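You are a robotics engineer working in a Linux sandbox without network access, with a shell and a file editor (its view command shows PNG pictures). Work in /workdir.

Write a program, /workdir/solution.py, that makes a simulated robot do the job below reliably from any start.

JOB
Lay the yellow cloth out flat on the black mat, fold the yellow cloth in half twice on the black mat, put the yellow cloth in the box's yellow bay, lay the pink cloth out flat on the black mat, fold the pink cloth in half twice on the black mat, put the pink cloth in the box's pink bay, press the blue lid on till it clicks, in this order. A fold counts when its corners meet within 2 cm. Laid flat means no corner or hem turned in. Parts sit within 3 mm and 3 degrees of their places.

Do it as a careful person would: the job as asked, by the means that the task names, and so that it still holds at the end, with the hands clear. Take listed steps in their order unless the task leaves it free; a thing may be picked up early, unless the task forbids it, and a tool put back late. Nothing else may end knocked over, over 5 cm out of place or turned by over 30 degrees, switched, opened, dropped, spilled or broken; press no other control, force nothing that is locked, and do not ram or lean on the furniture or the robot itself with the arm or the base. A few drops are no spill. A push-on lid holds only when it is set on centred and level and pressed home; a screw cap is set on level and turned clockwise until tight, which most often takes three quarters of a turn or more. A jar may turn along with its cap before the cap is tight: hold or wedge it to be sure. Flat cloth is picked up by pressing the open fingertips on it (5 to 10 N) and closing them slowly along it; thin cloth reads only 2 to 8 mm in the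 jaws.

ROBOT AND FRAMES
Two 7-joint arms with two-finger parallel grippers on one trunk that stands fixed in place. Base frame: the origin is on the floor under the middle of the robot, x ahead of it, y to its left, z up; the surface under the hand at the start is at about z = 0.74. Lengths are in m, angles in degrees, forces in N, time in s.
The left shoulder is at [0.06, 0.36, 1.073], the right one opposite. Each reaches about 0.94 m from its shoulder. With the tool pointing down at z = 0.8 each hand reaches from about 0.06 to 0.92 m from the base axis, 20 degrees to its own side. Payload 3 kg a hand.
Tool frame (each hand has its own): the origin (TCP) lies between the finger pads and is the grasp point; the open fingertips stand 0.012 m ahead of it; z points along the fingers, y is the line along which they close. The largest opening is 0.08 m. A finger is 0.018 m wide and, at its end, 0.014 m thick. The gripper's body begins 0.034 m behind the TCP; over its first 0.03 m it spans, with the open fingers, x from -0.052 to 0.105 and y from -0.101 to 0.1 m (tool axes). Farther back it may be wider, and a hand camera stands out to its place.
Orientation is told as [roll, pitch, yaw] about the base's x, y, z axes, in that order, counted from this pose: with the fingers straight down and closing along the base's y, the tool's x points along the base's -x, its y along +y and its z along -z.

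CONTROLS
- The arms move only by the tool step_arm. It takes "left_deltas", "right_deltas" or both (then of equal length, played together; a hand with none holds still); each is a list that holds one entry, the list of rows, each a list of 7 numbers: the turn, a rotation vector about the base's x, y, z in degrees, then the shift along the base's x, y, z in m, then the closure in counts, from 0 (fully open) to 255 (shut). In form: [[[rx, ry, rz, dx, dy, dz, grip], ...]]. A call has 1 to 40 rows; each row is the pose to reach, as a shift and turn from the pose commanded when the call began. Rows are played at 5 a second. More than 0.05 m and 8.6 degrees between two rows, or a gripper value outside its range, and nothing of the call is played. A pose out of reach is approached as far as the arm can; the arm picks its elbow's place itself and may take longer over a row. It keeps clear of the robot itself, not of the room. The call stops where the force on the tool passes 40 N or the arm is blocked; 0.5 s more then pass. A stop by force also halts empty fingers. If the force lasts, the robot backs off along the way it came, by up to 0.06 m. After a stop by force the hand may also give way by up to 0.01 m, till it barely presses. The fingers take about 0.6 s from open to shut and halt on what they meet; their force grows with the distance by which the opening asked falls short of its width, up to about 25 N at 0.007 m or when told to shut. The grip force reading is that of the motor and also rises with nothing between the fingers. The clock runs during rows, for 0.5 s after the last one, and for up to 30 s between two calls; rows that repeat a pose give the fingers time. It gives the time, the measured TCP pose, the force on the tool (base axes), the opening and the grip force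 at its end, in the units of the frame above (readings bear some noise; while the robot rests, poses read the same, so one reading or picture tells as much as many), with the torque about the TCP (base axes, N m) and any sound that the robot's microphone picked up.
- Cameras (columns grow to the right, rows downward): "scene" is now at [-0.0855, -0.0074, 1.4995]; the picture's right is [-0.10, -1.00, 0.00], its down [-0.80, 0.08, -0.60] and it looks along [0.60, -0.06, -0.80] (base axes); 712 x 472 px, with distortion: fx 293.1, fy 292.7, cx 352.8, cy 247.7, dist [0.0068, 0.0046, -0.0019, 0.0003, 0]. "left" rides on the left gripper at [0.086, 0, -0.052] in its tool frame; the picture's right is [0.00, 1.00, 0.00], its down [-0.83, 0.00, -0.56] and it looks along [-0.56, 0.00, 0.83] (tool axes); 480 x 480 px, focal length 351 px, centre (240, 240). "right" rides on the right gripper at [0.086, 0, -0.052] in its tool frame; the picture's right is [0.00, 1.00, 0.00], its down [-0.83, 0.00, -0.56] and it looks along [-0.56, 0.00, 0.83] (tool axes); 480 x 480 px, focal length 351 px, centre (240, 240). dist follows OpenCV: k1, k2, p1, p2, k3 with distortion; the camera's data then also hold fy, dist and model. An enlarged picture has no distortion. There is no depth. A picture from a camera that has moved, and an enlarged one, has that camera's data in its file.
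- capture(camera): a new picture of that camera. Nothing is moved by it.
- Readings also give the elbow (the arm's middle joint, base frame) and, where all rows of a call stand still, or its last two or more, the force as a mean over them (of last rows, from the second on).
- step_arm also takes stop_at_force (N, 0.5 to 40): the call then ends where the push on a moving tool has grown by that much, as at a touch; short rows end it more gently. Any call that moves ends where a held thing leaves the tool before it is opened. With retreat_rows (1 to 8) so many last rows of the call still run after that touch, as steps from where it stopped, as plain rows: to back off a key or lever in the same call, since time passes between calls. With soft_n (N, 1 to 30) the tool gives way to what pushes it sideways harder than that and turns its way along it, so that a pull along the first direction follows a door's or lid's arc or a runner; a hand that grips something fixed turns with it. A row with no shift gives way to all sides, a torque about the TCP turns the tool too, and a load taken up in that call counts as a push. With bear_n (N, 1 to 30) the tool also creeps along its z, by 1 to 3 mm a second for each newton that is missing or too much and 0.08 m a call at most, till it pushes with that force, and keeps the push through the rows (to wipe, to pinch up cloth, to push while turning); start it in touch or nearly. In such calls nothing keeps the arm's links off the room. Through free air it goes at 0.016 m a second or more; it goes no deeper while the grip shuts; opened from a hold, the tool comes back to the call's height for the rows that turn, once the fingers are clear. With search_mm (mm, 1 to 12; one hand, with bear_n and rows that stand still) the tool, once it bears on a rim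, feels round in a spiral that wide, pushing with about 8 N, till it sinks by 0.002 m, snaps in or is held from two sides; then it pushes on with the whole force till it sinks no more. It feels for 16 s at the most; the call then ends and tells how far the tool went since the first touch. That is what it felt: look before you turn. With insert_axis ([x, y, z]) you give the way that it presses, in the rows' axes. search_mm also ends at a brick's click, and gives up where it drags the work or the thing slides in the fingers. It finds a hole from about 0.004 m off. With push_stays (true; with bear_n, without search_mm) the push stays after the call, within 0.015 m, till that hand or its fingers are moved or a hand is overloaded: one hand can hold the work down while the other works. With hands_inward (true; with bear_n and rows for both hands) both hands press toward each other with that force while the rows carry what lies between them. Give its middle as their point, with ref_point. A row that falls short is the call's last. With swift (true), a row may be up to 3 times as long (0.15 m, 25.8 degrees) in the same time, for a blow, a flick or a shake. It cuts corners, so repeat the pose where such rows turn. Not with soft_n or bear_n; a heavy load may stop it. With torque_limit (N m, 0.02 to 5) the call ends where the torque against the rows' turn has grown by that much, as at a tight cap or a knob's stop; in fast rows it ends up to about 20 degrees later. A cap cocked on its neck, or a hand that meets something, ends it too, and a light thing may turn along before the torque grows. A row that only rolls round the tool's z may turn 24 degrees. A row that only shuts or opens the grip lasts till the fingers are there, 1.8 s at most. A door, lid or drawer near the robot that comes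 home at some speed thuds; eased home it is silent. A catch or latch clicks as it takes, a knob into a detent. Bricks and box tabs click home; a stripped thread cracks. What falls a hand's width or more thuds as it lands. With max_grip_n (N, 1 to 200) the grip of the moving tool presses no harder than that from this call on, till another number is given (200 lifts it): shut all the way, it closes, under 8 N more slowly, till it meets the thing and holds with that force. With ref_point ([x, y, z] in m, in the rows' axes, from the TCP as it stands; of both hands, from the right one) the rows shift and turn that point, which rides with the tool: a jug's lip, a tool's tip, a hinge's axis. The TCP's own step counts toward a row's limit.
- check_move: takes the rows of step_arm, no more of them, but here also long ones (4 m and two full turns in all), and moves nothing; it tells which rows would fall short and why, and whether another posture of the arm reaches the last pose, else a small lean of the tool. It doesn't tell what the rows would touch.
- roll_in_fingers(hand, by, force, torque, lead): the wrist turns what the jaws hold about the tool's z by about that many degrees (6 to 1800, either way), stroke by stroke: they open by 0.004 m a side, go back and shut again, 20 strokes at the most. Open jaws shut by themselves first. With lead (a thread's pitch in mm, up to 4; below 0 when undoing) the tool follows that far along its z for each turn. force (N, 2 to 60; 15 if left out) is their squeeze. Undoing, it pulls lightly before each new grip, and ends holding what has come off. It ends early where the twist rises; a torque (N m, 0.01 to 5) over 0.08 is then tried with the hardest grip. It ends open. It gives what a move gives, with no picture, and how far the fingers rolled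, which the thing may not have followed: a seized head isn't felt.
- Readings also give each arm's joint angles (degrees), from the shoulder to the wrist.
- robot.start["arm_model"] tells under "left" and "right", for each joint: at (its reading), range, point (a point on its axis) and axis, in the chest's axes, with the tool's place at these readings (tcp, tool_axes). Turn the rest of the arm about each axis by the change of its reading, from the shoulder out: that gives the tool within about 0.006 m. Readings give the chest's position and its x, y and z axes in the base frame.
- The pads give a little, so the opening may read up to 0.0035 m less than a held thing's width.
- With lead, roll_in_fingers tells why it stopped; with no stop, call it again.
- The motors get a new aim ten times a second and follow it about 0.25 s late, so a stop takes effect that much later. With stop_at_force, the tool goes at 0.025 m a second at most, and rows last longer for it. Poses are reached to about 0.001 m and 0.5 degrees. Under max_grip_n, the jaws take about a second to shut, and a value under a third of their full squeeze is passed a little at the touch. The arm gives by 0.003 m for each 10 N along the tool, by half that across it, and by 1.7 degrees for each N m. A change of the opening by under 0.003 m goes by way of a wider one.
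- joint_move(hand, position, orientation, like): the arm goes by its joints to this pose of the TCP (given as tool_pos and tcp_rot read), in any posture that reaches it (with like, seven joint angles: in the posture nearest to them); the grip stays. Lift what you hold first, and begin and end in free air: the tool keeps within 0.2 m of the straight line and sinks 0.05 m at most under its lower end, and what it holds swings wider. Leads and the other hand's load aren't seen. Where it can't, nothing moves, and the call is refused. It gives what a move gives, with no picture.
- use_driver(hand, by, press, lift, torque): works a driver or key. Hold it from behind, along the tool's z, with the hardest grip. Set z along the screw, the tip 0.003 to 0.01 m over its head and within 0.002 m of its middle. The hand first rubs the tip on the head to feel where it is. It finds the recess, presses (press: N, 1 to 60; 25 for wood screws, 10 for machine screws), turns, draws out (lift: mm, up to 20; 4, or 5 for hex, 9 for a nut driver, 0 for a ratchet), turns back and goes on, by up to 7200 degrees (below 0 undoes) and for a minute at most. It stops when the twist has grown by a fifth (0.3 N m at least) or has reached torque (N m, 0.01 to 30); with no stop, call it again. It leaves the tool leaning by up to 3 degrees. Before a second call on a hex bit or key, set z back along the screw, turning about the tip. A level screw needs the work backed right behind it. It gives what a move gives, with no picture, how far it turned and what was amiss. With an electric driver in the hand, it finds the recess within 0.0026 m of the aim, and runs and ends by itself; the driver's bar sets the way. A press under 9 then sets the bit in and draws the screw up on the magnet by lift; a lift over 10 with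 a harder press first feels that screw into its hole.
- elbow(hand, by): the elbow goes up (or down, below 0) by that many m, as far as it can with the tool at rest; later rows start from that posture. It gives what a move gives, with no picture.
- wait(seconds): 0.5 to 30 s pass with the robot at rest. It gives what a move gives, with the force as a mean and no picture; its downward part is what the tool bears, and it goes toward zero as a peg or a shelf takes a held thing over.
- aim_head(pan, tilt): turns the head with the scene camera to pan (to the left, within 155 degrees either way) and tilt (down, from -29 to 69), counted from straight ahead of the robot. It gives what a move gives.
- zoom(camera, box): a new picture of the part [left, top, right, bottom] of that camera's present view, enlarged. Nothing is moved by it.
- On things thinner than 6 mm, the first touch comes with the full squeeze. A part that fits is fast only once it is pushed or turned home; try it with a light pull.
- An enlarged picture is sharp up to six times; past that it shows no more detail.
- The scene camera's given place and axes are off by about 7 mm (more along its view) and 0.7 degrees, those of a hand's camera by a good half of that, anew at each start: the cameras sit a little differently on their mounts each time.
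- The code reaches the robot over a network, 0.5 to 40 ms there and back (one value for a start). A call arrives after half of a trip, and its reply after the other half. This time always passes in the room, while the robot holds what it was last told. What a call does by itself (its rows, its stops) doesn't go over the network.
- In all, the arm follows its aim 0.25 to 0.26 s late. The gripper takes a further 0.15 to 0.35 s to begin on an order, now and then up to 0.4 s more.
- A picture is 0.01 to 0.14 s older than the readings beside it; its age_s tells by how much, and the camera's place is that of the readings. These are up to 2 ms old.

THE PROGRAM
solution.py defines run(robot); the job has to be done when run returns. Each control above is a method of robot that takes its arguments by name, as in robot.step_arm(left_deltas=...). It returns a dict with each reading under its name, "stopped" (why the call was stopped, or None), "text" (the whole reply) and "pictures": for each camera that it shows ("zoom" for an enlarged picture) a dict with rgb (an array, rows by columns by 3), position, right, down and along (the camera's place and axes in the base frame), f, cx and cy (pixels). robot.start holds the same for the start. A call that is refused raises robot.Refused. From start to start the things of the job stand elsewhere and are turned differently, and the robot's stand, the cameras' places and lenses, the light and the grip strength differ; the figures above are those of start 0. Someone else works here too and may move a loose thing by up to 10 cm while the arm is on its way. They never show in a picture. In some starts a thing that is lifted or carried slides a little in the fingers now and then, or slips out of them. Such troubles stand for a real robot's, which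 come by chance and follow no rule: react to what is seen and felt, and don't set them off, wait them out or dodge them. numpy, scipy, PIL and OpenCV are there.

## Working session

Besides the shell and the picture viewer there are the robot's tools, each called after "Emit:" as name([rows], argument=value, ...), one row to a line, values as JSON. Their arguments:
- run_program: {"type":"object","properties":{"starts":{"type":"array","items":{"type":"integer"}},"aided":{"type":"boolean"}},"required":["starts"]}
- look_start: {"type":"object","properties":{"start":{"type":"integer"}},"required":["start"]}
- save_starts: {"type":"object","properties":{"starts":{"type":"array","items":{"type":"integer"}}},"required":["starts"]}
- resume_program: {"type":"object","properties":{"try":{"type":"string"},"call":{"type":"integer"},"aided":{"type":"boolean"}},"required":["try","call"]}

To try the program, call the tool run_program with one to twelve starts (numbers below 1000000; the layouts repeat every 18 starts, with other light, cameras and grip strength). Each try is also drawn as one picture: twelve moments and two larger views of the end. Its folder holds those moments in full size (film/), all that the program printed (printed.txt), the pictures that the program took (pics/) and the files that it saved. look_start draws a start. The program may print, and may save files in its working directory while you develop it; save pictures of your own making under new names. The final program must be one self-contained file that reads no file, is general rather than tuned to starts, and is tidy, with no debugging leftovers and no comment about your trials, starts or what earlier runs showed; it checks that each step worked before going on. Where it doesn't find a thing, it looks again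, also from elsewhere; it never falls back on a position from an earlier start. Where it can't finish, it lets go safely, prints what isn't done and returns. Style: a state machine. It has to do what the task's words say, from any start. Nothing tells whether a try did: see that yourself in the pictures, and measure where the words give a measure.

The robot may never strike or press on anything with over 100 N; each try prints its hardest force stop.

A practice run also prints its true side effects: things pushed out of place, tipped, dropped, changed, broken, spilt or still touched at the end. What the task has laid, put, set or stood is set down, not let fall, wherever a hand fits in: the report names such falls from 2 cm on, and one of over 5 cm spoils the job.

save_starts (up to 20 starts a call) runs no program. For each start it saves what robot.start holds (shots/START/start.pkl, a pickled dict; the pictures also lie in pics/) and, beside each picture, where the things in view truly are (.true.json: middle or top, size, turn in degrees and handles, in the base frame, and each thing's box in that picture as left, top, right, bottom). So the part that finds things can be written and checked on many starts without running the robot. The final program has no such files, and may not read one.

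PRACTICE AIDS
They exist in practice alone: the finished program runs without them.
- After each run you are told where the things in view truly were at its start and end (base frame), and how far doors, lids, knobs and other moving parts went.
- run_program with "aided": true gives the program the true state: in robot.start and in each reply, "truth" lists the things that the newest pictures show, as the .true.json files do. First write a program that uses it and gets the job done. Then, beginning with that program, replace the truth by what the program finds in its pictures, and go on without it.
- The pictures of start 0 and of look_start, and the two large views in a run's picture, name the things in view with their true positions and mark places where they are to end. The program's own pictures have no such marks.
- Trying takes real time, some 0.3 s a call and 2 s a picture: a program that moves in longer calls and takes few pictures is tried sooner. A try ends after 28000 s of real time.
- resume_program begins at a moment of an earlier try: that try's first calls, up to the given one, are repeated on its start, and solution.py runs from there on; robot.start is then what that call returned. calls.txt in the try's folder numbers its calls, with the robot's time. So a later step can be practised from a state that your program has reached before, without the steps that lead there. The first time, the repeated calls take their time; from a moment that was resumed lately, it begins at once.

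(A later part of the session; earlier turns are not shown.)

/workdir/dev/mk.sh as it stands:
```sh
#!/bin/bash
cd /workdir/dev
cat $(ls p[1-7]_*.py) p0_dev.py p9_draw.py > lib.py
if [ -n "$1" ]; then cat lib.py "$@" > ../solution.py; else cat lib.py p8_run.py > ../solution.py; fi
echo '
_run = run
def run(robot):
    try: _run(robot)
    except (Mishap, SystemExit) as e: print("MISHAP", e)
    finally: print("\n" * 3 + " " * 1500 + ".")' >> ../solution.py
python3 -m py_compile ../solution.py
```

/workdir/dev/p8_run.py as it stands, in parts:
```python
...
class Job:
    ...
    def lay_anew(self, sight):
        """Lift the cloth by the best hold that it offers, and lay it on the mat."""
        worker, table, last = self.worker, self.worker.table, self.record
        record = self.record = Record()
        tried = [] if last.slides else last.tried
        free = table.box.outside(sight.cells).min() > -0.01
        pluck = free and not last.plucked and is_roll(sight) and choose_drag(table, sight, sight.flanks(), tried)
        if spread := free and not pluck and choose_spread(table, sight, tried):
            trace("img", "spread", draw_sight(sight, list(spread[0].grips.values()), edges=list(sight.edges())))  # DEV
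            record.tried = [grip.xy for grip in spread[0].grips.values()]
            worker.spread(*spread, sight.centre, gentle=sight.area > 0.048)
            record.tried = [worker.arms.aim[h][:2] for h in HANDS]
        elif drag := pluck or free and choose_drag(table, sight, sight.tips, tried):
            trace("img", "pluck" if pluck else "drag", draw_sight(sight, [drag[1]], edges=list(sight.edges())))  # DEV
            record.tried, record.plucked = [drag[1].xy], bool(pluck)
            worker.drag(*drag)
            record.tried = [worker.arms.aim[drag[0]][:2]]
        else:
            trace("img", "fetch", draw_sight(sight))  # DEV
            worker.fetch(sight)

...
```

```bash
cd /workdir/dev; cat p4_plan.py
```

```text
# ---------------------------------------------------------------- where the hands can go

PINCH_Z = MAT_Z + TIP
FULL_STRETCH = 0.712
OWN_SIDE = 0.22
TRAIL = 0.26
SLIDE_LEAN = 15
TRAILER = 0.08
STOW_HEIGHTS = ((-0.22, 0.015), (-0.17, 0.035), (-0.12, 0.07), (-0.06, 0.07), (-0.015, 0.06), (0.022, 0.045), (0.04, 0.028))
BODY = np.array([[x, y, -0.045] for x in (-0.05, 0.0, 0.032) for y in np.linspace(-0.098, 0.098, 15)]
                + [[x, y, -0.045] for x in np.linspace(0.04, 0.105, 5) for y in (-0.018, 0.018)])


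def leaned(p, toward, degrees):
    """The pose with its fingers tipped toward a level direction, about the tool point."""
    lean = Rotation.from_rotvec(np.array([toward[1], -toward[0], 0.0]) * degrees, degrees=True)
    angles = (lean * Rotation.from_euler("xyz", p[3:], degrees=True)).as_euler("xyz", degrees=True)
    return np.array([*p[:3], angles[0], angles[1], wrap(angles[2], about=p[5])])


def trailing(xy, yaw, forward, lean):
    """A pose on the mat whose fingers trail behind the hand, so that they slide forward without digging in."""
    return leaned(pose(xy, PINCH_Z + 0.014 * math.sin(math.radians(lean)), yaw), -forward, lean)


def above(p, height):
    return p + [0, 0, height, 0, 0, 0]


def drawn_back(p, distance):
    """The pose, moved back along its fingers."""
    return np.array([*placed(p, [0, 0, -distance]), *p[3:]])


def within_reach(hand, p):
    """The pose, tipped outward as far as the arm needs to get there."""
    outward = unit(p[:2] - SHOULDER[hand][:2])
    for degrees in range(0, 40, 3):
        tipped = leaned(p, outward, degrees)
        if stretch_of_arm(hand, tipped) < FULL_STRETCH - 0.015:
            break
    return tipped


def can_reach(hand, p):
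    turn = SIDE[hand] * (p[5] - heading(p[:2] - SHOULDER[hand][:2]))
    return -195 < turn < 105 and 0.24 < stretch_of_arm(hand, p) < FULL_STRETCH


def vantage(hand, eye, target, yaw=0.0):
    """The pose that aims the hand's camera at a target from `eye`, or from as near to there as the arm gets."""
    back = np.append(unit(SHOULDER[hand][:2] - eye[:2]), 0.0)
    for distance in np.arange(0, 0.3, 0.01):
        p = aimed(eye + back * distance, target, yaw)
        if stretch_of_arm(hand, p) < FULL_STRETCH - 0.015:
            break
    return p


def placed(p, points):
    """Points given in the tool's frame, in the base frame."""
    return p[:3] + np.asarray(points) @ tool_axes(p).T


def nearest(a, b):
    return float(np.linalg.norm(a[:, None] - b[None], axis=2).min())


def hands_clear(poses):
    """Whether the two grippers, wrists and forearms stay apart at these poses."""
    def forearm(hand):
        wrist = placed(poses[hand], [0, 0, -0.2])[:2]
        return wrist + np.linspace(0, 0.3, 12)[:, None] * unit(SHOULDER[hand][:2] - wrist)

    return (nearest(*(placed(poses[h], BODY)[:, :2] for h in HANDS)) > 0.014
            and nearest(*map(forearm, HANDS)) > 0.15)


def stages_clear(stages, count=6):
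    """Whether both hands can pass from each stage (a pose for each hand) to the next."""
    return all(hands_clear({h: a[h] + (b[h] - a[h]) * share for h in HANDS})
               for a, b in zip(stages, stages[1:]) for share in np.linspace(0, 1, count + 1)[1:])


def ways_of(stages):
    return {h: [stage[h] for stage in stages] for h in stages[0]}


def parked(hand):
    return pose((0.45, SIDE[hand] * 0.48), 1.08)


def route(now, goals):
    """Stages that take the hands to their goals without their meeting."""
    def spaced(poses, gap):
        line = unit(poses["left"][:2] - poses["right"][:2])
        return {h: within_reach(h, pose(p[:2] + SIDE[h] * gap * unit(line + [0, 1]), max(p[2], 0.9), p[5]))
                for h, p in poses.items()}

    for stages in ([], [spaced(goals, 0.06)], [spaced(now, 0.06)], [spaced(now, 0.07), spaced(goals, 0.07)]):
        if stages_clear([now, *stages, goals], 10):
            return [*stages, goals]
    return [spaced(now, 0.14), spaced(goals, 0.14), goals]


class Pair:
    """Both hands holding a cloth between them; each is turned by its own angle from facing the other."""

    def __init__(self, grips, turns=None, lean=0.0):
        line = grips["left"].xy - grips["right"].xy
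        self.grips = grips
        self.centre = (grips["left"].xy + grips["right"].xy) / 2
        self.yaw = wrap(heading(line) - 90)
        self.span = float(np.linalg.norm(line))
        self.turns = turns or {h: 0.0 for h in HANDS}
        self.lean = lean

    def at(self, centre, yaw, height):
        """The hands' poses with their middle at `centre` and their fingertips so high over the mat."""
        poses = {}
        for h in HANDS:
            out = SIDE[h] * direction(yaw + 90)
            z = PINCH_Z + height + 0.008 * math.sin(math.radians(self.lean))
            p = leaned(pose(centre + out * self.span / 2, z, yaw - SIDE[h] * 90 + self.turns[h]), -out, self.lean)
            poses[h] = within_reach(h, p) if height > 0 else p
        return poses

    def pinches(self):
        return self.at(self.centre, self.yaw, 0.0)

    def swing(self, centre, yaw, heights):
        """Stages that carry the cloth from where it was pinched to a new place and heading."""
        count = max(2, math.ceil(abs(yaw - self.yaw) / 20))
        return [self.at(self.centre + (centre - self.centre) * k, self.yaw + (yaw - self.yaw) * k,
                        np.interp(k, [0, 0.5], heights)) for k in np.linspace(0, 1, count + 1)]


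class Table:
    """What stands on the table, and the moves that it leaves room for."""

    def __init__(self, mat, box):
        self.mat, self.box = mat, box
        self.clutter = np.zeros((0, 2))

    def has_room(self, hand, p, gap):
        """Whether the hand reaches this low pose and keeps off the box and other things."""
        half = gap / 2 + 0.028
        fingers = placed(p, [[x, y, 0] for x in (-0.012, 0.012) for y in np.linspace(-half, half, 5)])[:, :2]
        body = placed(p, BODY + [0, 0, 0.011])
        low = body[body[:, 2] < RIM_Z + 0.005, :2]
        return (can_reach(hand, p) and self.box.outside(np.vstack([fingers, low])).min() > 0.008
                and (not len(self.clutter) or nearest(fingers, self.clutter) > 0.004))

    def suits(self, poses):
        """Whether both hands, shut, have room at these low poses."""
        return hands_clear(poses) and all(self.has_room(h, poses[h], 0.0) for h in HANDS)

    def plan_trail(self, hand, yaw, out):
        """Where one hand, which holds a tip that points `out`, trails the cloth across the mat: (cost, hang, laid)."""
        options = []
        for course, shift in itertools.product((50, 230, 130, 310), (0.0, 0.025, 0.05)):
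            way = direction(course)
            middle = self.mat.centre + shift * unit(SHOULDER[hand][:2] - self.mat.centre)
            last_yaw = wrap(yaw + course - heading(out), about=-SIDE[hand] * 45)
            laid = pose(middle + 0.135 * way, PINCH_Z + 0.006, last_yaw)
            hang = within_reach(hand, pose(middle - 0.225 * way, 1.09, last_yaw))
            if (self.has_room(hand, laid, OPEN / 2) and can_reach(hand, hang)
                    and all(SIDE[hand] * p[1] > -OWN_SIDE for p in (hang, laid))):
                options.append((shift * 5 + 0.3 * (course % 180 > 90) + abs(last_yaw - yaw) / 600, hang, laid))
        return min(options, key=lambda option: option[0], default=None)

    def plan_drag(self, sight, tip):
        """The hand and the grip with which to lift the cloth by a tip."""
        options = []
        for hand, swerve, flip in itertools.product(HANDS, (0, -25, 25, -50, 50), (0, 180)):
            yaw = wrap(heading(tip.out) + flip + swerve, about=-SIDE[hand] * 45)
            grip = SIDE[hand] * tip.xy[1] > -OWN_SIDE and sight.grip_at(tip, yaw)
            if grip and self.has_room(hand, pose(grip.xy, PINCH_Z, yaw), grip.gap):
                trail = self.plan_trail(hand, yaw, tip.out)
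                if trail:
                    options.append((grip.cost + trail[0] + abs(yaw) / 600, hand, grip))
        return min(options, key=lambda option: option[0])[1:] if options else None

    def landing_for(self, pair, way):
        """Where the pair ends when it trails the cloth along the mat, toward (-1) or away from (1) the robot."""
        left = max(pair.span - 0.24, 0.0) / 2
        for lead in np.arange(0.12 if pair.span < 0.25 else 0.05, 0.03, -0.015):
            end = self.mat.at([way * lead, left])
            if all(self.has_room(h, p, PINCH_GAP) for h, p in
                   pair.at(end + way * direction(self.mat.yaw) * 0.012, self.mat.yaw, 0.0).items()):
                return end
        return None

    def plan_slide(self, sight, a, b):
        """Both hands press on the corners a and b and draw the cloth along: (first poses, last poses), or None."""
        along = unit(b.xy - a.xy)
        forward = -perp(along)
        spots = [a.xy + 0.015 * along - 0.02 * forward, b.xy - 0.015 * along - 0.02 * forward]
        course = wrap(self.mat.yaw, 90, heading(forward))
        middle = (spots[0] + spots[1]) / 2
        ahead, aside = direction(course), direction(course + 90)
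        room = CLOTH_SIZE / 2 - 0.008 - (middle - self.mat.centre) @ ahead
        lengths = np.arange(np.clip(room, 0.03, 0.1), 0.015, -0.01)
        for lean, length in sorted(itertools.product((SLIDE_LEAN, 8, 0), lengths), key=lambda c: -c[0] - 400 * c[1]):
            drift = np.clip((self.mat.centre - middle) @ aside, -length / 3, length / 3)
            turn = np.clip(course - heading(forward), -length * 200, length * 200)
            reach = direction(heading(along) + turn) * (dist(*spots) / 2 + 0.003)
            ends = [middle + ahead * length + aside * drift + sense * reach for sense in (-1, 1)]
            for order in ((0, 1), (1, 0)):
                yaw = wrap(heading(spots[order[0]] - spots[order[1]]) - 90)
                first, last = ({h: trailing(places[k], yaw + turned - SIDE[h] * 90, forward, lean)
                                for h, k in zip(HANDS, order)} for places, turned in ((spots, 0), (ends, turn)))
                if abs(yaw) < 100 and self.suits(first) and self.suits(last):
                    return first, last
        return None

    def plan_stroke(self, ear, along, inward):
        """One hand holds a hem down while the other strokes it out over the ear: (first poses, last poses), or None."""
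        pin = ear.corner + 0.225 * along + 0.015 * inward
        start, end = (ear.corner + a * along + b * inward for a, b in ((0.05, 0.015), (-0.004, 0.009)))
        for lean, (stroker, holder) in itertools.product((SLIDE_LEAN, 8, 0), (HANDS, HANDS[::-1])):
            yaw = wrap(heading(-SIDE[stroker] * along) - 90)
            first, last = ({stroker: trailing(place, yaw - SIDE[stroker] * 90, -along, lean),
                            holder: pose(pin, PINCH_Z, yaw - SIDE[holder] * 90)} for place in (start, end))
            if abs(yaw) < 100 and self.suits(first) and self.suits(last):
                return first, last
        return None

    def plan_parting(self, place, axis, shift, gap):
        """The hand and pose with which the shut fingers press on a place and part along an axis, or None."""
        options = []
        for hand, flip in itertools.product(HANDS, (90, -90)):
            p = pose(place, PINCH_Z + 0.002, wrap(heading(axis) + flip, about=-SIDE[hand] * 45))
            if SIDE[hand] * place[1] > -OWN_SIDE and self.has_room(hand, p + [*shift, 0, 0, 0, 0], gap):
                options.append((dist(place, SHOULDER[hand][:2]) + abs(p[5]) / 300, hand, p))
        return min(options, key=lambda option: option[0])[1:] if options else None

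    def plan_spread(self, sight, a, b):
        """Both hands lift the cloth by two tips and lay it down stretched: (cost, pair, way)."""
        best = None
        for tips in (dict(zip(HANDS, (a, b))), dict(zip(HANDS, (b, a)))):
            yaw = wrap(heading(tips["left"].xy - tips["right"].xy) - 90)
            if abs(yaw) > 100:
                continue
            way = 1.0 if direction(yaw) @ (a.xy - sight.centre) > 0 else -1.0
            choices = {h: [] for h in HANDS}
            for h, turn in itertools.product(HANDS, (0, -20, 20, -40, 40, -65, 65, -90, 90)):
                grip_yaw = yaw - SIDE[h] * 90 + turn
                grip = sight.grip_at(tips[h], grip_yaw)
                if grip and self.has_room(h, pose(grip.xy, PINCH_Z, grip_yaw), grip.gap):
                    choices[h].append((grip.cost + math.sqrt(abs(turn) / 120), grip))
            for left, right in sorted(itertools.product(*choices.values()), key=lambda c: c[0][0] + c[1][0]):
                cost = left[0] + right[0] + abs(yaw) / 100
                if best and cost >= best[0]:
                    break
                pair = Pair({"left": left[1], "right": right[1]})
                pair.turns = {h: pair.grips[h].yaw - pair.yaw + SIDE[h] * 90 for h in HANDS}
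                end = self.landing_for(pair, way) if hands_clear(pair.pinches()) else None
                if end is not None:
                    hang = end - TRAIL * way * direction(self.mat.yaw)
                    stages = pair.swing(hang, self.mat.yaw, (0.1, 0.27))
                    if stages_clear(stages, 1) and all(can_reach(h, s[h]) for s in stages for h in HANDS):
                        best = (cost, pair, way)
        return best

    def plan_stow(self, held, out, colour):
        """Poses that tow a packet, held by its side that faces `out`, squarely over the box's wall into its bay."""
        bay, course = bay_of(self.box, colour), -self.box.axes[1]
        course = course * np.sign(course @ (bay.centre - self.mat.centre))
        tail, facing, poses = held[:2] - TRAILER * out, heading(out), []
        while not poses or along < STOW_HEIGHTS[-1][0]:
            target = bay.centre + course * ((tail - bay.centre) @ course + 0.045)
            swerve = wrap(heading(target - tail) - facing)
            facing += np.clip(swerve, -8, 8)
            tail = tail + direction(facing) * np.interp(abs(swerve), [8, 30], [0.015, 0.003])
            place = tail + TRAILER * direction(facing)
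            along = (place - bay.centre) @ course
            place = place - course * max(along - STOW_HEIGHTS[-1][0], 0.0)
            poses.append(pose(place, FLOOR_Z + TIP + np.interp(along, *zip(*STOW_HEIGHTS)), held[5] + facing - heading(out)))
        return poses + [poses[-1] + [*(0.003 * course), -0.016, 0, 0, 0]]
```

```bash
cd /workdir/dev; cat p2_cloth.py
```

```text
# ---------------------------------------------------------------- seeing a cloth

WEAVE_PERIOD = 0.0033
PINCH_GAP = 0.038
STRADDLE_GAP = 0.056
HEM_FINGER = 0.036


def cloth_mask(view, colour, cell):
    """The cloth in a picture whose pixels are `cell` wide; thin marks of its colour are left out."""
    mask = colour_mask(view.rgb, colour)
    cores = blobs(opened(mask, max(2, round(0.011 / cell))))
    if not cores:
        return None
    chroma = np.ptp(cv2.GaussianBlur(view.rgb, (3, 3), 0), axis=2)
    reach = max(2, round(0.002 / cell))
    rim = cv2.erode(mask.astype(np.uint8), disc(reach)) == 0
    mask &= ~(rim & (chroma < 0.45 * cv2.dilate(chroma, disc(reach))))
    return max(blobs(opened(mask, 1), cores[0].sum() // 2) or cores, key=lambda blob: (blob & cores[0]).sum())


def spot_cloth(view, colour):
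    """Roughly where a cloth lies, or None."""
    grid = Grid((0.55, 0.05), 0.6, 0.003)
    found = blobs(opened(colour_mask(view.from_above(grid, TABLE_Z + 0.012), colour), 4), 400)
    return grid.cells(found[0]).mean(0) if found else None


def outline(mask, grid, spacing=0.001):
    """The mask's outer edge as evenly spaced points, anticlockwise seen from above."""
    edge = max(cv2.findContours(mask.astype(np.uint8), cv2.RETR_EXTERNAL, cv2.CHAIN_APPROX_NONE)[0], key=len)
    points = ndimage.gaussian_filter1d(grid.xy(edge[:, 0]), 1.0, axis=0, mode="wrap")
    if cross(points, np.roll(points, -1, 0)).sum() < 0:
        points = points[::-1]
    points = np.vstack([points, points[:1]])
    length = np.concatenate([[0], np.cumsum(np.linalg.norm(np.diff(points, axis=0), axis=1))])
    at = np.arange(0, length[-1], spacing)
    return np.column_stack([np.interp(at, length, points[:, k]) for k in range(2)])


def inner_angles(points, arm):
    """The angle inside an anticlockwise outline at each point, between chords `arm` points long."""
    ahead, behind = np.roll(points, -arm, 0) - points, np.roll(points, arm, 0) - points
    return np.degrees(np.arctan2(cross(ahead, behind), (ahead * behind).sum(1))) % 360


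def fit_line(points):
    """Middle, direction (from first to last point) and scatter of the best line through the points."""
    middle = points.mean(0)
    _, spread, axes = np.linalg.svd(points - middle, full_matrices=False)
    return middle, axes[0] * np.sign(axes[0] @ (points[-1] - points[0])), spread[1] / math.sqrt(len(points))


def weave_field(grey, core, cell):
    """The threads' direction at every second pixel of a map, as a complex number of four times its heading."""
    mean = cv2.GaussianBlur(grey * core, (0, 0), 3) / (cv2.GaussianBlur(core, (0, 0), 3) + 1e-6)
    fine = np.clip(grey - mean, -0.06, 0.06) * core
    x = np.arange(-16, 17) * cell
    bell = np.exp(-0.5 * (x / 0.003) ** 2)
    total, moment = 1e-12, 0.0
    for angle in np.radians(np.arange(0, 180, 15)):
        down, right = (bell * np.exp(2j * np.pi * x * c / WEAVE_PERIOD) for c in (np.cos(angle), np.sin(angle)))
        rr, ii, ri, ir = (cv2.sepFilter2D(fine, -1, a, b)[::2, ::2] for a, b in (
            (right.real, down.real), (right.imag, down.imag), (right.real, down.imag), (right.imag, down.real)))
        power = cv2.GaussianBlur((rr - ii) ** 2 + (ri + ir) ** 2, (0, 0), 3) ** 2
        total, moment = total + power, moment - power * np.exp(4j * angle)
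    return moment / total


class Rim:
    """The cloth's outline in one view. Hems run with the weave and stay bright; folds are shaded."""

    HEIGHT = 0.005

    def __init__(self, view, mask, grid):
        z = MAT_Z + self.HEIGHT
        self.view = view
        self.inside = view.from_above(grid, z, mask) > 127
        self.grey = np.log(view.from_above(grid, z).astype(np.float32).sum(2) + 10)
        self.depth = cv2.distanceTransform(self.inside.astype(np.uint8), cv2.DIST_L2, 3) * grid.cell
        self.field = weave_field(self.grey, (self.depth > 0.0013).astype(np.float32), grid.cell)
        self.points = outline(self.inside, grid)
        self.sharpness = inner_angles(self.points, 5)
        tangent = np.roll(self.points, -6, 0) - np.roll(self.points, 6, 0)
        self.course = np.arctan2(tangent[:, 1], tangent[:, 0])
        inward = np.column_stack([-np.sin(self.course), np.cos(self.course)])
        at = np.clip(grid.pixels(self.points + 0.005 * inward), 0, grid.size - 1).astype(int) // 2
        self.weave = self.field[at[:, 1], at[:, 0]]
        deep, shallow = (np.mean([grid.read(self.grey, self.points + d * inward) for d in depths], 0)
                         for depths in ((0.006, 0.007, 0.008, 0.009), (0.0013, 0.0018, 0.0023)))
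        self.shade = np.clip((ndimage.gaussian_filter1d(deep - shallow, 3, mode="wrap") - 0.02) / 0.08, 0, 1)

    def index_of(self, tip):
        seen = self.view.raised(tip.xy, MAT_Z + tip.height, MAT_Z + self.HEIGHT)
        return int(np.argmin(np.linalg.norm(self.points - seen, axis=1) * 12000 + self.sharpness))

    def agreement(self, part, course):
        """1 where the weave runs along the course, -1 where it runs on the bias."""
        return float((self.weave[part] * np.exp(-4j * course)).real.mean())

    def corner_signs(self, tip):
        """Angle and bluntness of a tip, and the lesser agreement and greater shade of its two edges."""
        k = self.index_of(tip)
        arms = [(k + sense * np.arange(26)) % len(self.points) for sense in (1, -1)]
        ahead, behind = (heading(fit_line(self.points[arm[2:]])[1]) for arm in arms)
        (first, u, _), (second, v, _) = (fit_line(self.points[arm[3:13]]) for arm in arms)
        bluntness = 0.005
        if abs(cross(u, v)) > 0.2:
            meeting = first + u * cross(second - first, v) / cross(u, v)
            bluntness = min(np.linalg.norm(self.points - meeting, axis=1).min(), bluntness)
        agreement = min(self.agreement(arm[6:], math.radians(c)) for arm, c in zip(arms, (ahead, behind)))
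        return (behind - ahead) % 360, bluntness, agreement, max(self.shade[arm[9:]].mean() for arm in arms)

    def edge_signs(self, a, b):
        """Length, agreement with the weave, shade and bulge of the outline from tip a anticlockwise to tip b."""
        first, last = self.index_of(a), self.index_of(b)
        part = (first + np.arange(max((last - first) % len(self.points), 40))) % len(self.points)
        chord = unit(b.xy - a.xy)
        bulge = np.abs(cross(chord, self.points[part] - self.points[first])).max()
        length = np.linalg.norm(np.diff(self.points[np.append(part[::20], last)], axis=0), axis=1).sum()
        part = part[15:-15]
        return (length, self.agreement(part, math.radians(heading(chord))), self.agreement(part, self.course[part]),
                self.shade[part].mean(), bulge)


class Tip:
    """A point where the cloth's outline juts out: a real corner, or merely the end of a fold."""

    def __init__(self, xy, height):
        self.xy, self.height = xy, height
        self.out = None
        self.belief = 0.0


class Ear:
    """A corner that is turned in: where it belongs, how far short it falls, and the ways its two hems run."""

    def __init__(self, corner, depth, wavier, straighter):
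        self.corner, self.depth, self.hems = corner, depth, (wavier, straighter)
        self.out = -unit(wavier + straighter)


class Grip:
    """A place to pinch: the fingertips either press on the cloth or stand on both sides of it."""

    def __init__(self, xy, yaw=0.0, cost=0.0, pressed=True):
        self.xy, self.yaw, self.cost, self.pressed = xy, yaw, cost, pressed
        self.gap = PINCH_GAP if pressed else STRADDLE_GAP


class Sight:
    """A cloth as two views from different places show it."""

    def __init__(self, views, colour):
        self.views, self.colour = views, colour
        self.masks, seen = [], []
        for view in views:
            mask = cloth_mask(view, colour, (view.eye[2] - MAT_Z) / view.focal[0])
            self.masks.append(mask.astype(np.uint8) * 255)
            seen.append(view.on_plane(np.argwhere(mask)[::50, ::-1], MAT_Z))
        low, high = np.vstack(seen).min(0), np.vstack(seen).max(0)
        self.grid = Grid((low + high) / 2, min(max(high - low) / 2, 0.35) + 0.02, 0.0005)
        self.cover = np.any([self.slice(self.grid, h) for h in (0.001, 0.004, 0.008, 0.012, 0.017, 0.023)], 0)
        self.footprint = self.slice(self.grid, 0.002)
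        self.area = self.footprint.sum() * self.grid.cell ** 2
        self.cells = self.grid.cells(self.cover)[::7]
        self.centre = self.cells.mean(0)

    def slice(self, grid, height):
        """Where both views allow cloth at this height over the mat."""
        first, second = (v.from_above(grid, MAT_Z + height, m) > 127 for v, m in zip(self.views, self.masks))
        return first & second

    def clutter(self):
        """Points on the other coloured things that lie near the cloth."""
        grid = Grid(self.centre, 0.26, 0.004)
        foreign = True
        for view, mask in zip(self.views, self.masks):
            rgb = view.from_above(grid, MAT_Z + 0.005)
            coloured = np.ptp(rgb, axis=2) > np.maximum(0.28 * rgb.max(2), 30)
            foreign = foreign & coloured & (view.from_above(grid, MAT_Z + 0.005, mask) == 0)
        return grid.cells(opened(foreign, 3))

    def locate(self, view, xy):
        """The tip that one view shows at xy, at the height where it best fits the other view."""
        heights = np.arange(0.0, 0.05, 0.0007)
        places = [view.raised(xy, MAT_Z + Rim.HEIGHT, MAT_Z + height) for height in heights]
        misfits = []
        for place, height in zip(places, heights):
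            grid = Grid(place, 0.007, 0.0005)
            first, second = (v.from_above(grid, MAT_Z + height, m) for v, m in zip(self.views, self.masks))
            misfits.append(cv2.absdiff(first, second).mean() / 255 + 0.5 * height)
        best = int(np.argmin(misfits))
        return Tip(places[best], heights[best])

    def rims(self):
        return [Rim(view, mask, self.grid) for view, mask in zip(self.views, self.masks)]

    def tips(self):
        found = []
        for rim in self.rims:
            fine = (rim.sharpness + inner_angles(rim.points, 14)) / 2
            for angles, apart in ((fine, 0.015), (inner_angles(rim.points, 30), 0.03)):
                peaks = (angles == ndimage.minimum_filter1d(angles, 21, mode="wrap")) & (angles < 150)
                found += [(apart, angles[k], rim.view, rim.points[k]) for k in np.flatnonzero(peaks)]
        tips = []
        for apart, _, view, xy in sorted(found, key=lambda f: f[:2]):
            tip = self.locate(view, xy)
            near = self.cells[np.linalg.norm(self.cells - tip.xy, axis=1) < 0.03]
            if len(near) and all(dist(tip.xy, other.xy) > apart for other in tips):
                tip.out = unit(tip.xy - near.mean(0))
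                tip.belief = corner_belief(*np.mean([rim.corner_signs(tip) for rim in self.rims], 0))
                tips.append(tip)
        return tips

    def grip_at(self, tip, yaw):
        """The best place near a tip for a hand with this yaw, or None."""
        along, across = np.meshgrid(*[np.arange(-100, 101) * 0.001] * 2)
        points = tip.xy + along[..., None] * direction(yaw) + across[..., None] * direction(yaw + 90)
        cloth = self.grid.read(self.cover, points).astype(np.float32)
        reach = np.hypot(along, across)

        def under_fingers(gap, grow):
            share = cv2.blur(cloth, (19 + 2 * grow, 15 + 2 * grow))
            return [np.roll(share, sense * round(gap * 500 + 7), 0) for sense in (1, -1)]

        support = np.minimum(*under_fingers(PINCH_GAP, 0))
        pressing = np.where(support > 0.55, reach / 0.03 + 0.4 - 1.2 * np.minimum(support, 0.75), 9.0)
        between = cv2.blur(cloth, (19, round(STRADDLE_GAP * 1000))) * STRADDLE_GAP
        free = (np.maximum(*under_fingers(STRADDLE_GAP, 2)) < 0.01) & (between > 0.009)
        offset = np.linalg.norm(points - tip.xy + 0.02 * tip.out, axis=2)
        straddling = np.where(free, 0.6 + offset / 0.012 + abs(cross(direction(yaw), tip.out)), 9.0)
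        costs = np.minimum(pressing, straddling)
        best = np.unravel_index(np.argmin(costs), costs.shape)
        if costs[best] > 1.6:
            return None
        return Grip(points[best], yaw, float(costs[best]), bool(pressing[best] <= straddling[best]))

    def rectangle(self):
        return Rectangle.around(self.edge)

    def edge(self):
        return outline(self.footprint, self.grid)

    def corners_by(self, yaw):
        """The tips at the outline's corners, anticlockwise from the far left of one who faces `yaw`."""
        return [min(self.tips, key=lambda tip: dist(tip.xy, c)) for c in Rectangle.around(self.edge, yaw).corners()]

    def edge_toward(self, place, course):
        """Where a line from a place on the cloth meets its outline."""
        offsets = self.edge - place
        return self.edge[np.argmin(np.abs(cross(course, offsets)) + (offsets @ course < 0))]

    def side_middles(self, yaw):
        """The middles of the outline's left and right side, for one who faces `yaw`."""
        corners = [tip.xy for tip in self.corners_by(yaw)]
        sides = [((a + b) / 2, -perp(unit(b - a))) for a, b in (corners[:2], corners[2:])]
        return [self.edge_toward(middle - 0.04 * out, out) for middle, out in sides]

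    def worst_corner(self):
        """The corner of a nearly square outline that falls shortest of where its two hems would meet."""
        frame, ears = self.rectangle, []
        for signs in itertools.product((1, -1), (1, -1)):
            inset = frame.size / 2 - frame.local(self.edge) * signs
            hems = [self.edge[(inset[:, k] < 0.035) & (np.abs(inset[:, 1 - k] - 0.11) < 0.06)] for k in range(2)]
            if min(map(len, hems)) > 50:
                (first, u, _), (second, v, _) = sorted(map(fit_line, hems), key=lambda line: -line[2])
                corner = first + u * cross(second - first, v) / cross(u, v)
                ears.append(Ear(corner, nearest(corner[None], self.edge), unit(first - corner), unit(second - corner)))
        return max(ears, key=lambda ear: ear.depth, default=None)

    def flanks(self):
        """The middles of the outline's two long sides, as tips."""
        frame = self.rectangle
        tips = []
        for out in frame.axes[np.argmin(frame.size)] * [[1], [-1]]:
            tips.append(Tip(self.edge_toward(self.centre, out), 0.0))
            tips[-1].out = out
        return tips

    def edges(self):
        """Pairs of tips, anticlockwise, each with how much it looks like a whole hem."""
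        for a, b in itertools.permutations(self.tips, 2):
            if 0.11 < dist(a.xy, b.xy) < 0.3:
                signs = np.mean([rim.edge_signs(a, b) for rim in self.rims], 0)
                yield hem_belief(*signs) * (0.6 + 0.4 * a.belief) * (0.6 + 0.4 * b.belief), a, b


def bared_hem(view, colour, hem, inward):
    """The middle of a strip's upper hem near `hem`, the way inward from it, and how far the lower hem juts out."""
    depths, places = np.arange(-0.012, 0.03, 0.0002), np.arange(-0.05, 0.05, 0.0005)
    rgb = view.sample(hem + places[:, None, None] * perp(inward) + depths[None, :, None] * inward, MAT_Z + 0.002)
    cloth = colour_mask(rgb, colour)
    edge = ndimage.median_filter(np.argmax(ndimage.uniform_filter1d(cloth * 1.0, 5, axis=1) > 0.5, axis=1), 9)
    grey = ndimage.gaussian_filter(np.log(rgb.sum(2) + 10.0), (1.5, 0.8))
    dip = np.roll(grey, -4, 1) - grey - 0.4 * np.maximum(grey - np.roll(grey, 3, 1), 0)
    beyond = np.arange(len(depths)) - edge[:, None]
    gain = np.select([(beyond < 0) | (beyond > 125), beyond <= 6], [-1.0, 0.09], np.clip(dip, -0.1, 0.2))
    totals = [gain[0]]
    for row in gain[1:]:
        totals.append(row + np.maximum(totals[-1], ndimage.maximum_filter1d(totals[-1], 3) - 0.03))
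    line = [int(np.argmax(totals[-1]))]
    for total in totals[-2::-1]:
        k = line[-1]
        line.append(max((k, max(k - 1, 0), min(k + 1, len(total) - 1)), key=lambda j: total[j] - 0.03 * (j != k)))
    line = np.array(line[::-1])
    trace("hem", rgb, edge, line, gain[np.arange(len(line)), line].mean())  # DEV
    spots = {place: np.abs(places - place) < 0.012 for place in (-HEM_FINGER, HEM_FINGER)}
    ends = [hem + place * perp(inward) + inward * depths[line][near].mean() for place, near in spots.items()]
    bared = np.array([(depths[line] - depths[edge])[near].mean() for near in spots.values()])
    return (ends[0] + ends[1]) / 2, -perp(unit(ends[1] - ends[0])), bared


def corner_belief(angle, bluntness, agreement, shade):
    score = 0.5 - max(abs(angle - 90) - 8, 0) / 12 - (bluntness - 0.001) / 0.0007 + 2.5 * agreement - 2.0 * shade
    return 1 / (1 + math.exp(-score))


def hem_belief(length, along_chord, along_rim, shade, bulge):
    return float(np.interp(length, [0.10, 0.15, 0.23, 0.275, 0.32], [0.2, 0.55, 1.0, 1.0, 0.0])
                 * np.interp(0.6 * along_chord + 0.4 * along_rim, [-0.5, 0.0, 0.8], [0.0, 0.3, 1.0])
                 * (1 - 0.5 * shade) * np.interp(bulge, [0.02, 0.07], [1.0, 0.0]))


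def hem_left_lying(view, colour):
    """Whether a close view of the shut fingertips shows a hem that runs straight past them, not in between them."""
    rgb = cv2.GaussianBlur(view.rgb, (5, 5), 0)
    chroma = np.ptp(rgb, axis=2) * colour_mask(rgb, colour)
    cloth = chroma > 0.5 * np.median(chroma[chroma > 0] if chroma.any() else 0)
    edge = np.where(cloth.any(0), cloth.argmax(0) / len(cloth), 1.0)
    reach = len(edge) // 8
    dips = edge[reach:-reach] - np.maximum(edge[:-2 * reach], edge[2 * reach:])
    trace("cusp", dips[2 * reach:-2 * reach].max())  # DEV
    return dips[2 * reach:-2 * reach].max() < 0.025
```

```bash
cd /workdir/dev; sed -i 's/pluck = free and not last.plucked and is_roll(sight)/pluck = free and tried and not last.plucked and is_roll(sight)/' p8_run.py; grep -n "pluck = " p8_run.py; ./mk.sh; cat log.sh show.sh
```

```text
121:        pluck = free and tried and not last.plucked and is_roll(sight) and choose_drag(table, sight, sight.flanks(), tried)
#!/bin/bash
grep -v '^   \. \|^saved\|RESTORE\|^ *\.$\|^ *$\|^spot\|^calib\|^outline\|^span\|^lifted\|^widths+\|^lies_at' $1/printed.txt | sed -E 's/STATE flatten [0-9]+ t/F/; s/STATE //; s/ +area 0\.0([0-9]{3}) \[([0-9. ]+)\] yaw.*fill ([0-9.]+) at.*/a\1/; s/flat\? stray, sides, skew/f?/; s/widths/w/; s/0\.00?//g' | cut -c1-${2:-70} | tr '\n' ';' | tr -s ' ' | cut -c1-${3:-5000}; echo
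grep 'STOP\|out of reach' $1/printed.txt | grep -v 'as much as\|has grown\|passed its limit at [1-6] N\|passed its limit at 1.5' | sed 's/the readings are.*//; s/approached as far as the arm can//; s/g[0-9]* //g; s/stopped in//; s/the force on the tool passed its limit//' | cut -c1-230 | head -${4:-6}
#!/bin/bash
# show.sh cols h [dir] [exclude regex]
d=${3:-$(ls -d ../runs/* | tail -1)}; echo $d; ./log.sh $d; python3 mont.py $1 $2 $(ls -tr $d/*.jpg | grep -v "${4:-_hem}"); date
```

Emit:
run_program(starts=[19,25])

```text
start 19: the program ran to its end; ended at 1323 s after 1144 calls; force stops 0; side effects: none; picture: runs/081_start19/film.png
truly, at the start (base frame, m): yellow cloth middle [0.449, 0.402, 0.761]; black mat top [0.545, 0.07, 0.742], turned -90.0 degrees; box's yellow bay top [0.467, -0.205, 0.744], turned -90.0 degrees; pink cloth middle [0.719, 0.404, 0.755]; box's pink bay top [0.642, -0.205, 0.744], turned -90.0 degrees; blue lid middle [0.555, -0.412, 0.757], turned -93.0 degrees; grey wipe box middle [0.555, -0.205, 0.76], turned -90.0 degrees
truly, at the end (base frame, m): yellow cloth middle [0.463, -0.202, 0.749]; black mat top [0.545, 0.07, 0.742], turned -90.0 degrees; box's yellow bay top [0.467, -0.205, 0.744], turned -90.0 degrees; pink cloth middle [0.558, 0.081, 0.748]; blue lid middle [0.555, -0.412, 0.757], turned -93.0 degrees; grey wipe box middle [0.555, -0.205, 0.76], turned -90.0 degrees
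ar_n': 2, 'max_grip_n': 18} 
widths+ [0.005, 0.0089]
   . t=1313.2 r3801 L [0.576, 0.121, 0.77] [0, -22, -130] F[0, 0, 0] w0.0050 g9 R [0.499, 0.029, 0.77] [0, -22, 50] F[0, 0, 0] w0.0085 g16  
lifted [0.005, 0.0085]
cusp 0.1312
   . t=1314.8 r3812 L [0.575, 0.125, 0.883] [0, -22, -130] F[0, -2, -1] w0.0050 g9 R [0.5, 0.028, 0.887] [0, -22, 50] F[2, 2, 0] w0.0086 g16  
   . t=1316.9 r3824 L [0.481, 0.234, 0.886] [0, -22, -135] F[0, 0, -1] w0.0050 g9 R [0.398, 0.146, 0.889] [0, -22, 45] F[0, 0, -1] w0.0086 g16  
   . t=1319.6 r3840 L [0.626, 0.092, 0.765] [0, -22, -135] F[-1, 0, 3] w0.0053 g9 R [0.539, 0.006, 0.765] [0, -22, 45] F[1, 0, -1] w0.0086 g16  
   . t=1321.4 r3848 L [0.626, 0.091, 0.766] [0, -22, -135] F[0, 1, 0] w0.0241 g0 R [0.539, 0.006, 0.765] [0, -22, 45] F[0, -1, 0] w0.0238 g0  
   . t=1322.9 r3852 L [0.646, 0.07, 0.843] [0, -22, -135] F[-1, 1, 0] w0.0241 g0 R [0.56, -0.017, 0.843] [0, -22, 45] F[0, 1, 0] w0.0238 g0  
STATE check_packet 1 t 1323
MISHAP sim time cap



                                                                                                                                                                                                                                                                                                                                                                                                                                                                                                                                                                                                                                                                                                                                                                                                                                                                                                                                                                                                                                                                                                                                                                                                                                                                                                                                                                                                                                                          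                                                                                                  .

start 25: the program ran to its end; ended at 1308 s after 1059 calls; force stops 9, the hardest at 40 N; side effects: none; picture: runs/081_start25/film.png
truly, at the start (base frame, m): yellow cloth middle [0.46, 0.397, 0.758]; black mat top [0.545, 0.07, 0.742], turned -90.0 degrees; box's yellow bay top [0.467, -0.205, 0.744], turned -90.0 degrees; pink cloth middle [0.667, 0.42, 0.757]; box's pink bay top [0.642, -0.205, 0.744], turned -90.0 degrees; blue lid middle [0.59, -0.415, 0.757], turned -91.0 degrees; grey wipe box middle [0.555, -0.205, 0.76], turned -90.0 degrees
truly, at the end (base frame, m): yellow cloth middle [0.6, 0.085, 0.75]; black mat top [0.545, 0.07, 0.742], turned -90.0 degrees; box's yellow bay top [0.467, -0.205, 0.744], turned -90.0 degrees; pink cloth middle [0.667, 0.42, 0.757]; box's pink bay top [0.642, -0.205, 0.744], turned -90.0 degrees; blue lid middle [0.59, -0.415, 0.757], turned -91.0 degrees; grey wipe box middle [0.555, -0.205, 0.76], turned -90.0 degrees
 39 fill 0.607 at [0.627 0.092]
   spread 50
   . t=1303.0 r4138 L [0.566, 0.188, 1.035] [-25, 33, 0] F[0, 0, 0] w0.0385 g0 R [0.567, -0.048, 1.036] [25, 33, 0] F[-1, 0, 0] w0.0379 g0 {'max_grip_n': 200} 
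   . t=1305.8 r4142 L [0.65, 0.239, 0.862] [0, 0, -136] F[0, 0, 1] w0.0385 g0 R [0.499, 0.067, 0.855] [0, 0, 45] F[1, 0, 0] w0.0379 g0 {'swift': True}  left hand out of reach, approached as far as the arm can: row 11 (row 11: the arm would meet the other arm; short by 0.043 m and 0.0 degrees) right hand out of reach, approached as far as the arm can: row 11 (row 11: the arm would meet the other arm; short by 0.033 m and 0.0 degrees)
flatten: a pose was out of reach
   . t=1306.5 r4143 L [0.65, 0.239, 0.862] [0, 0, -136] F[0, -1, -1] w0.0385 g0 R [0.499, 0.067, 0.855] [0, 0, 44] F[0, 0, 0] w0.0379 g0  
   . t=1307.8 r4144 L [0.65, 0.239, 0.862] [0, 0, -136] F[0, 0, 0] w0.0385 g0 R [0.499, 0.067, 0.86] [0, 0, 44] F[0, 0, -1] w0.0379 g0  
STATE flatten 49 t 1308
MISHAP sim time cap



                                                                                                                                                                                                                                                                                                                                                                                                                                                                                                                                                                                                                                                                                                                                                                                                                                                                                                                                                                                                                                                                                                                                                                                                                                                                                                                                                                                                                                                                                                                                                            .
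```

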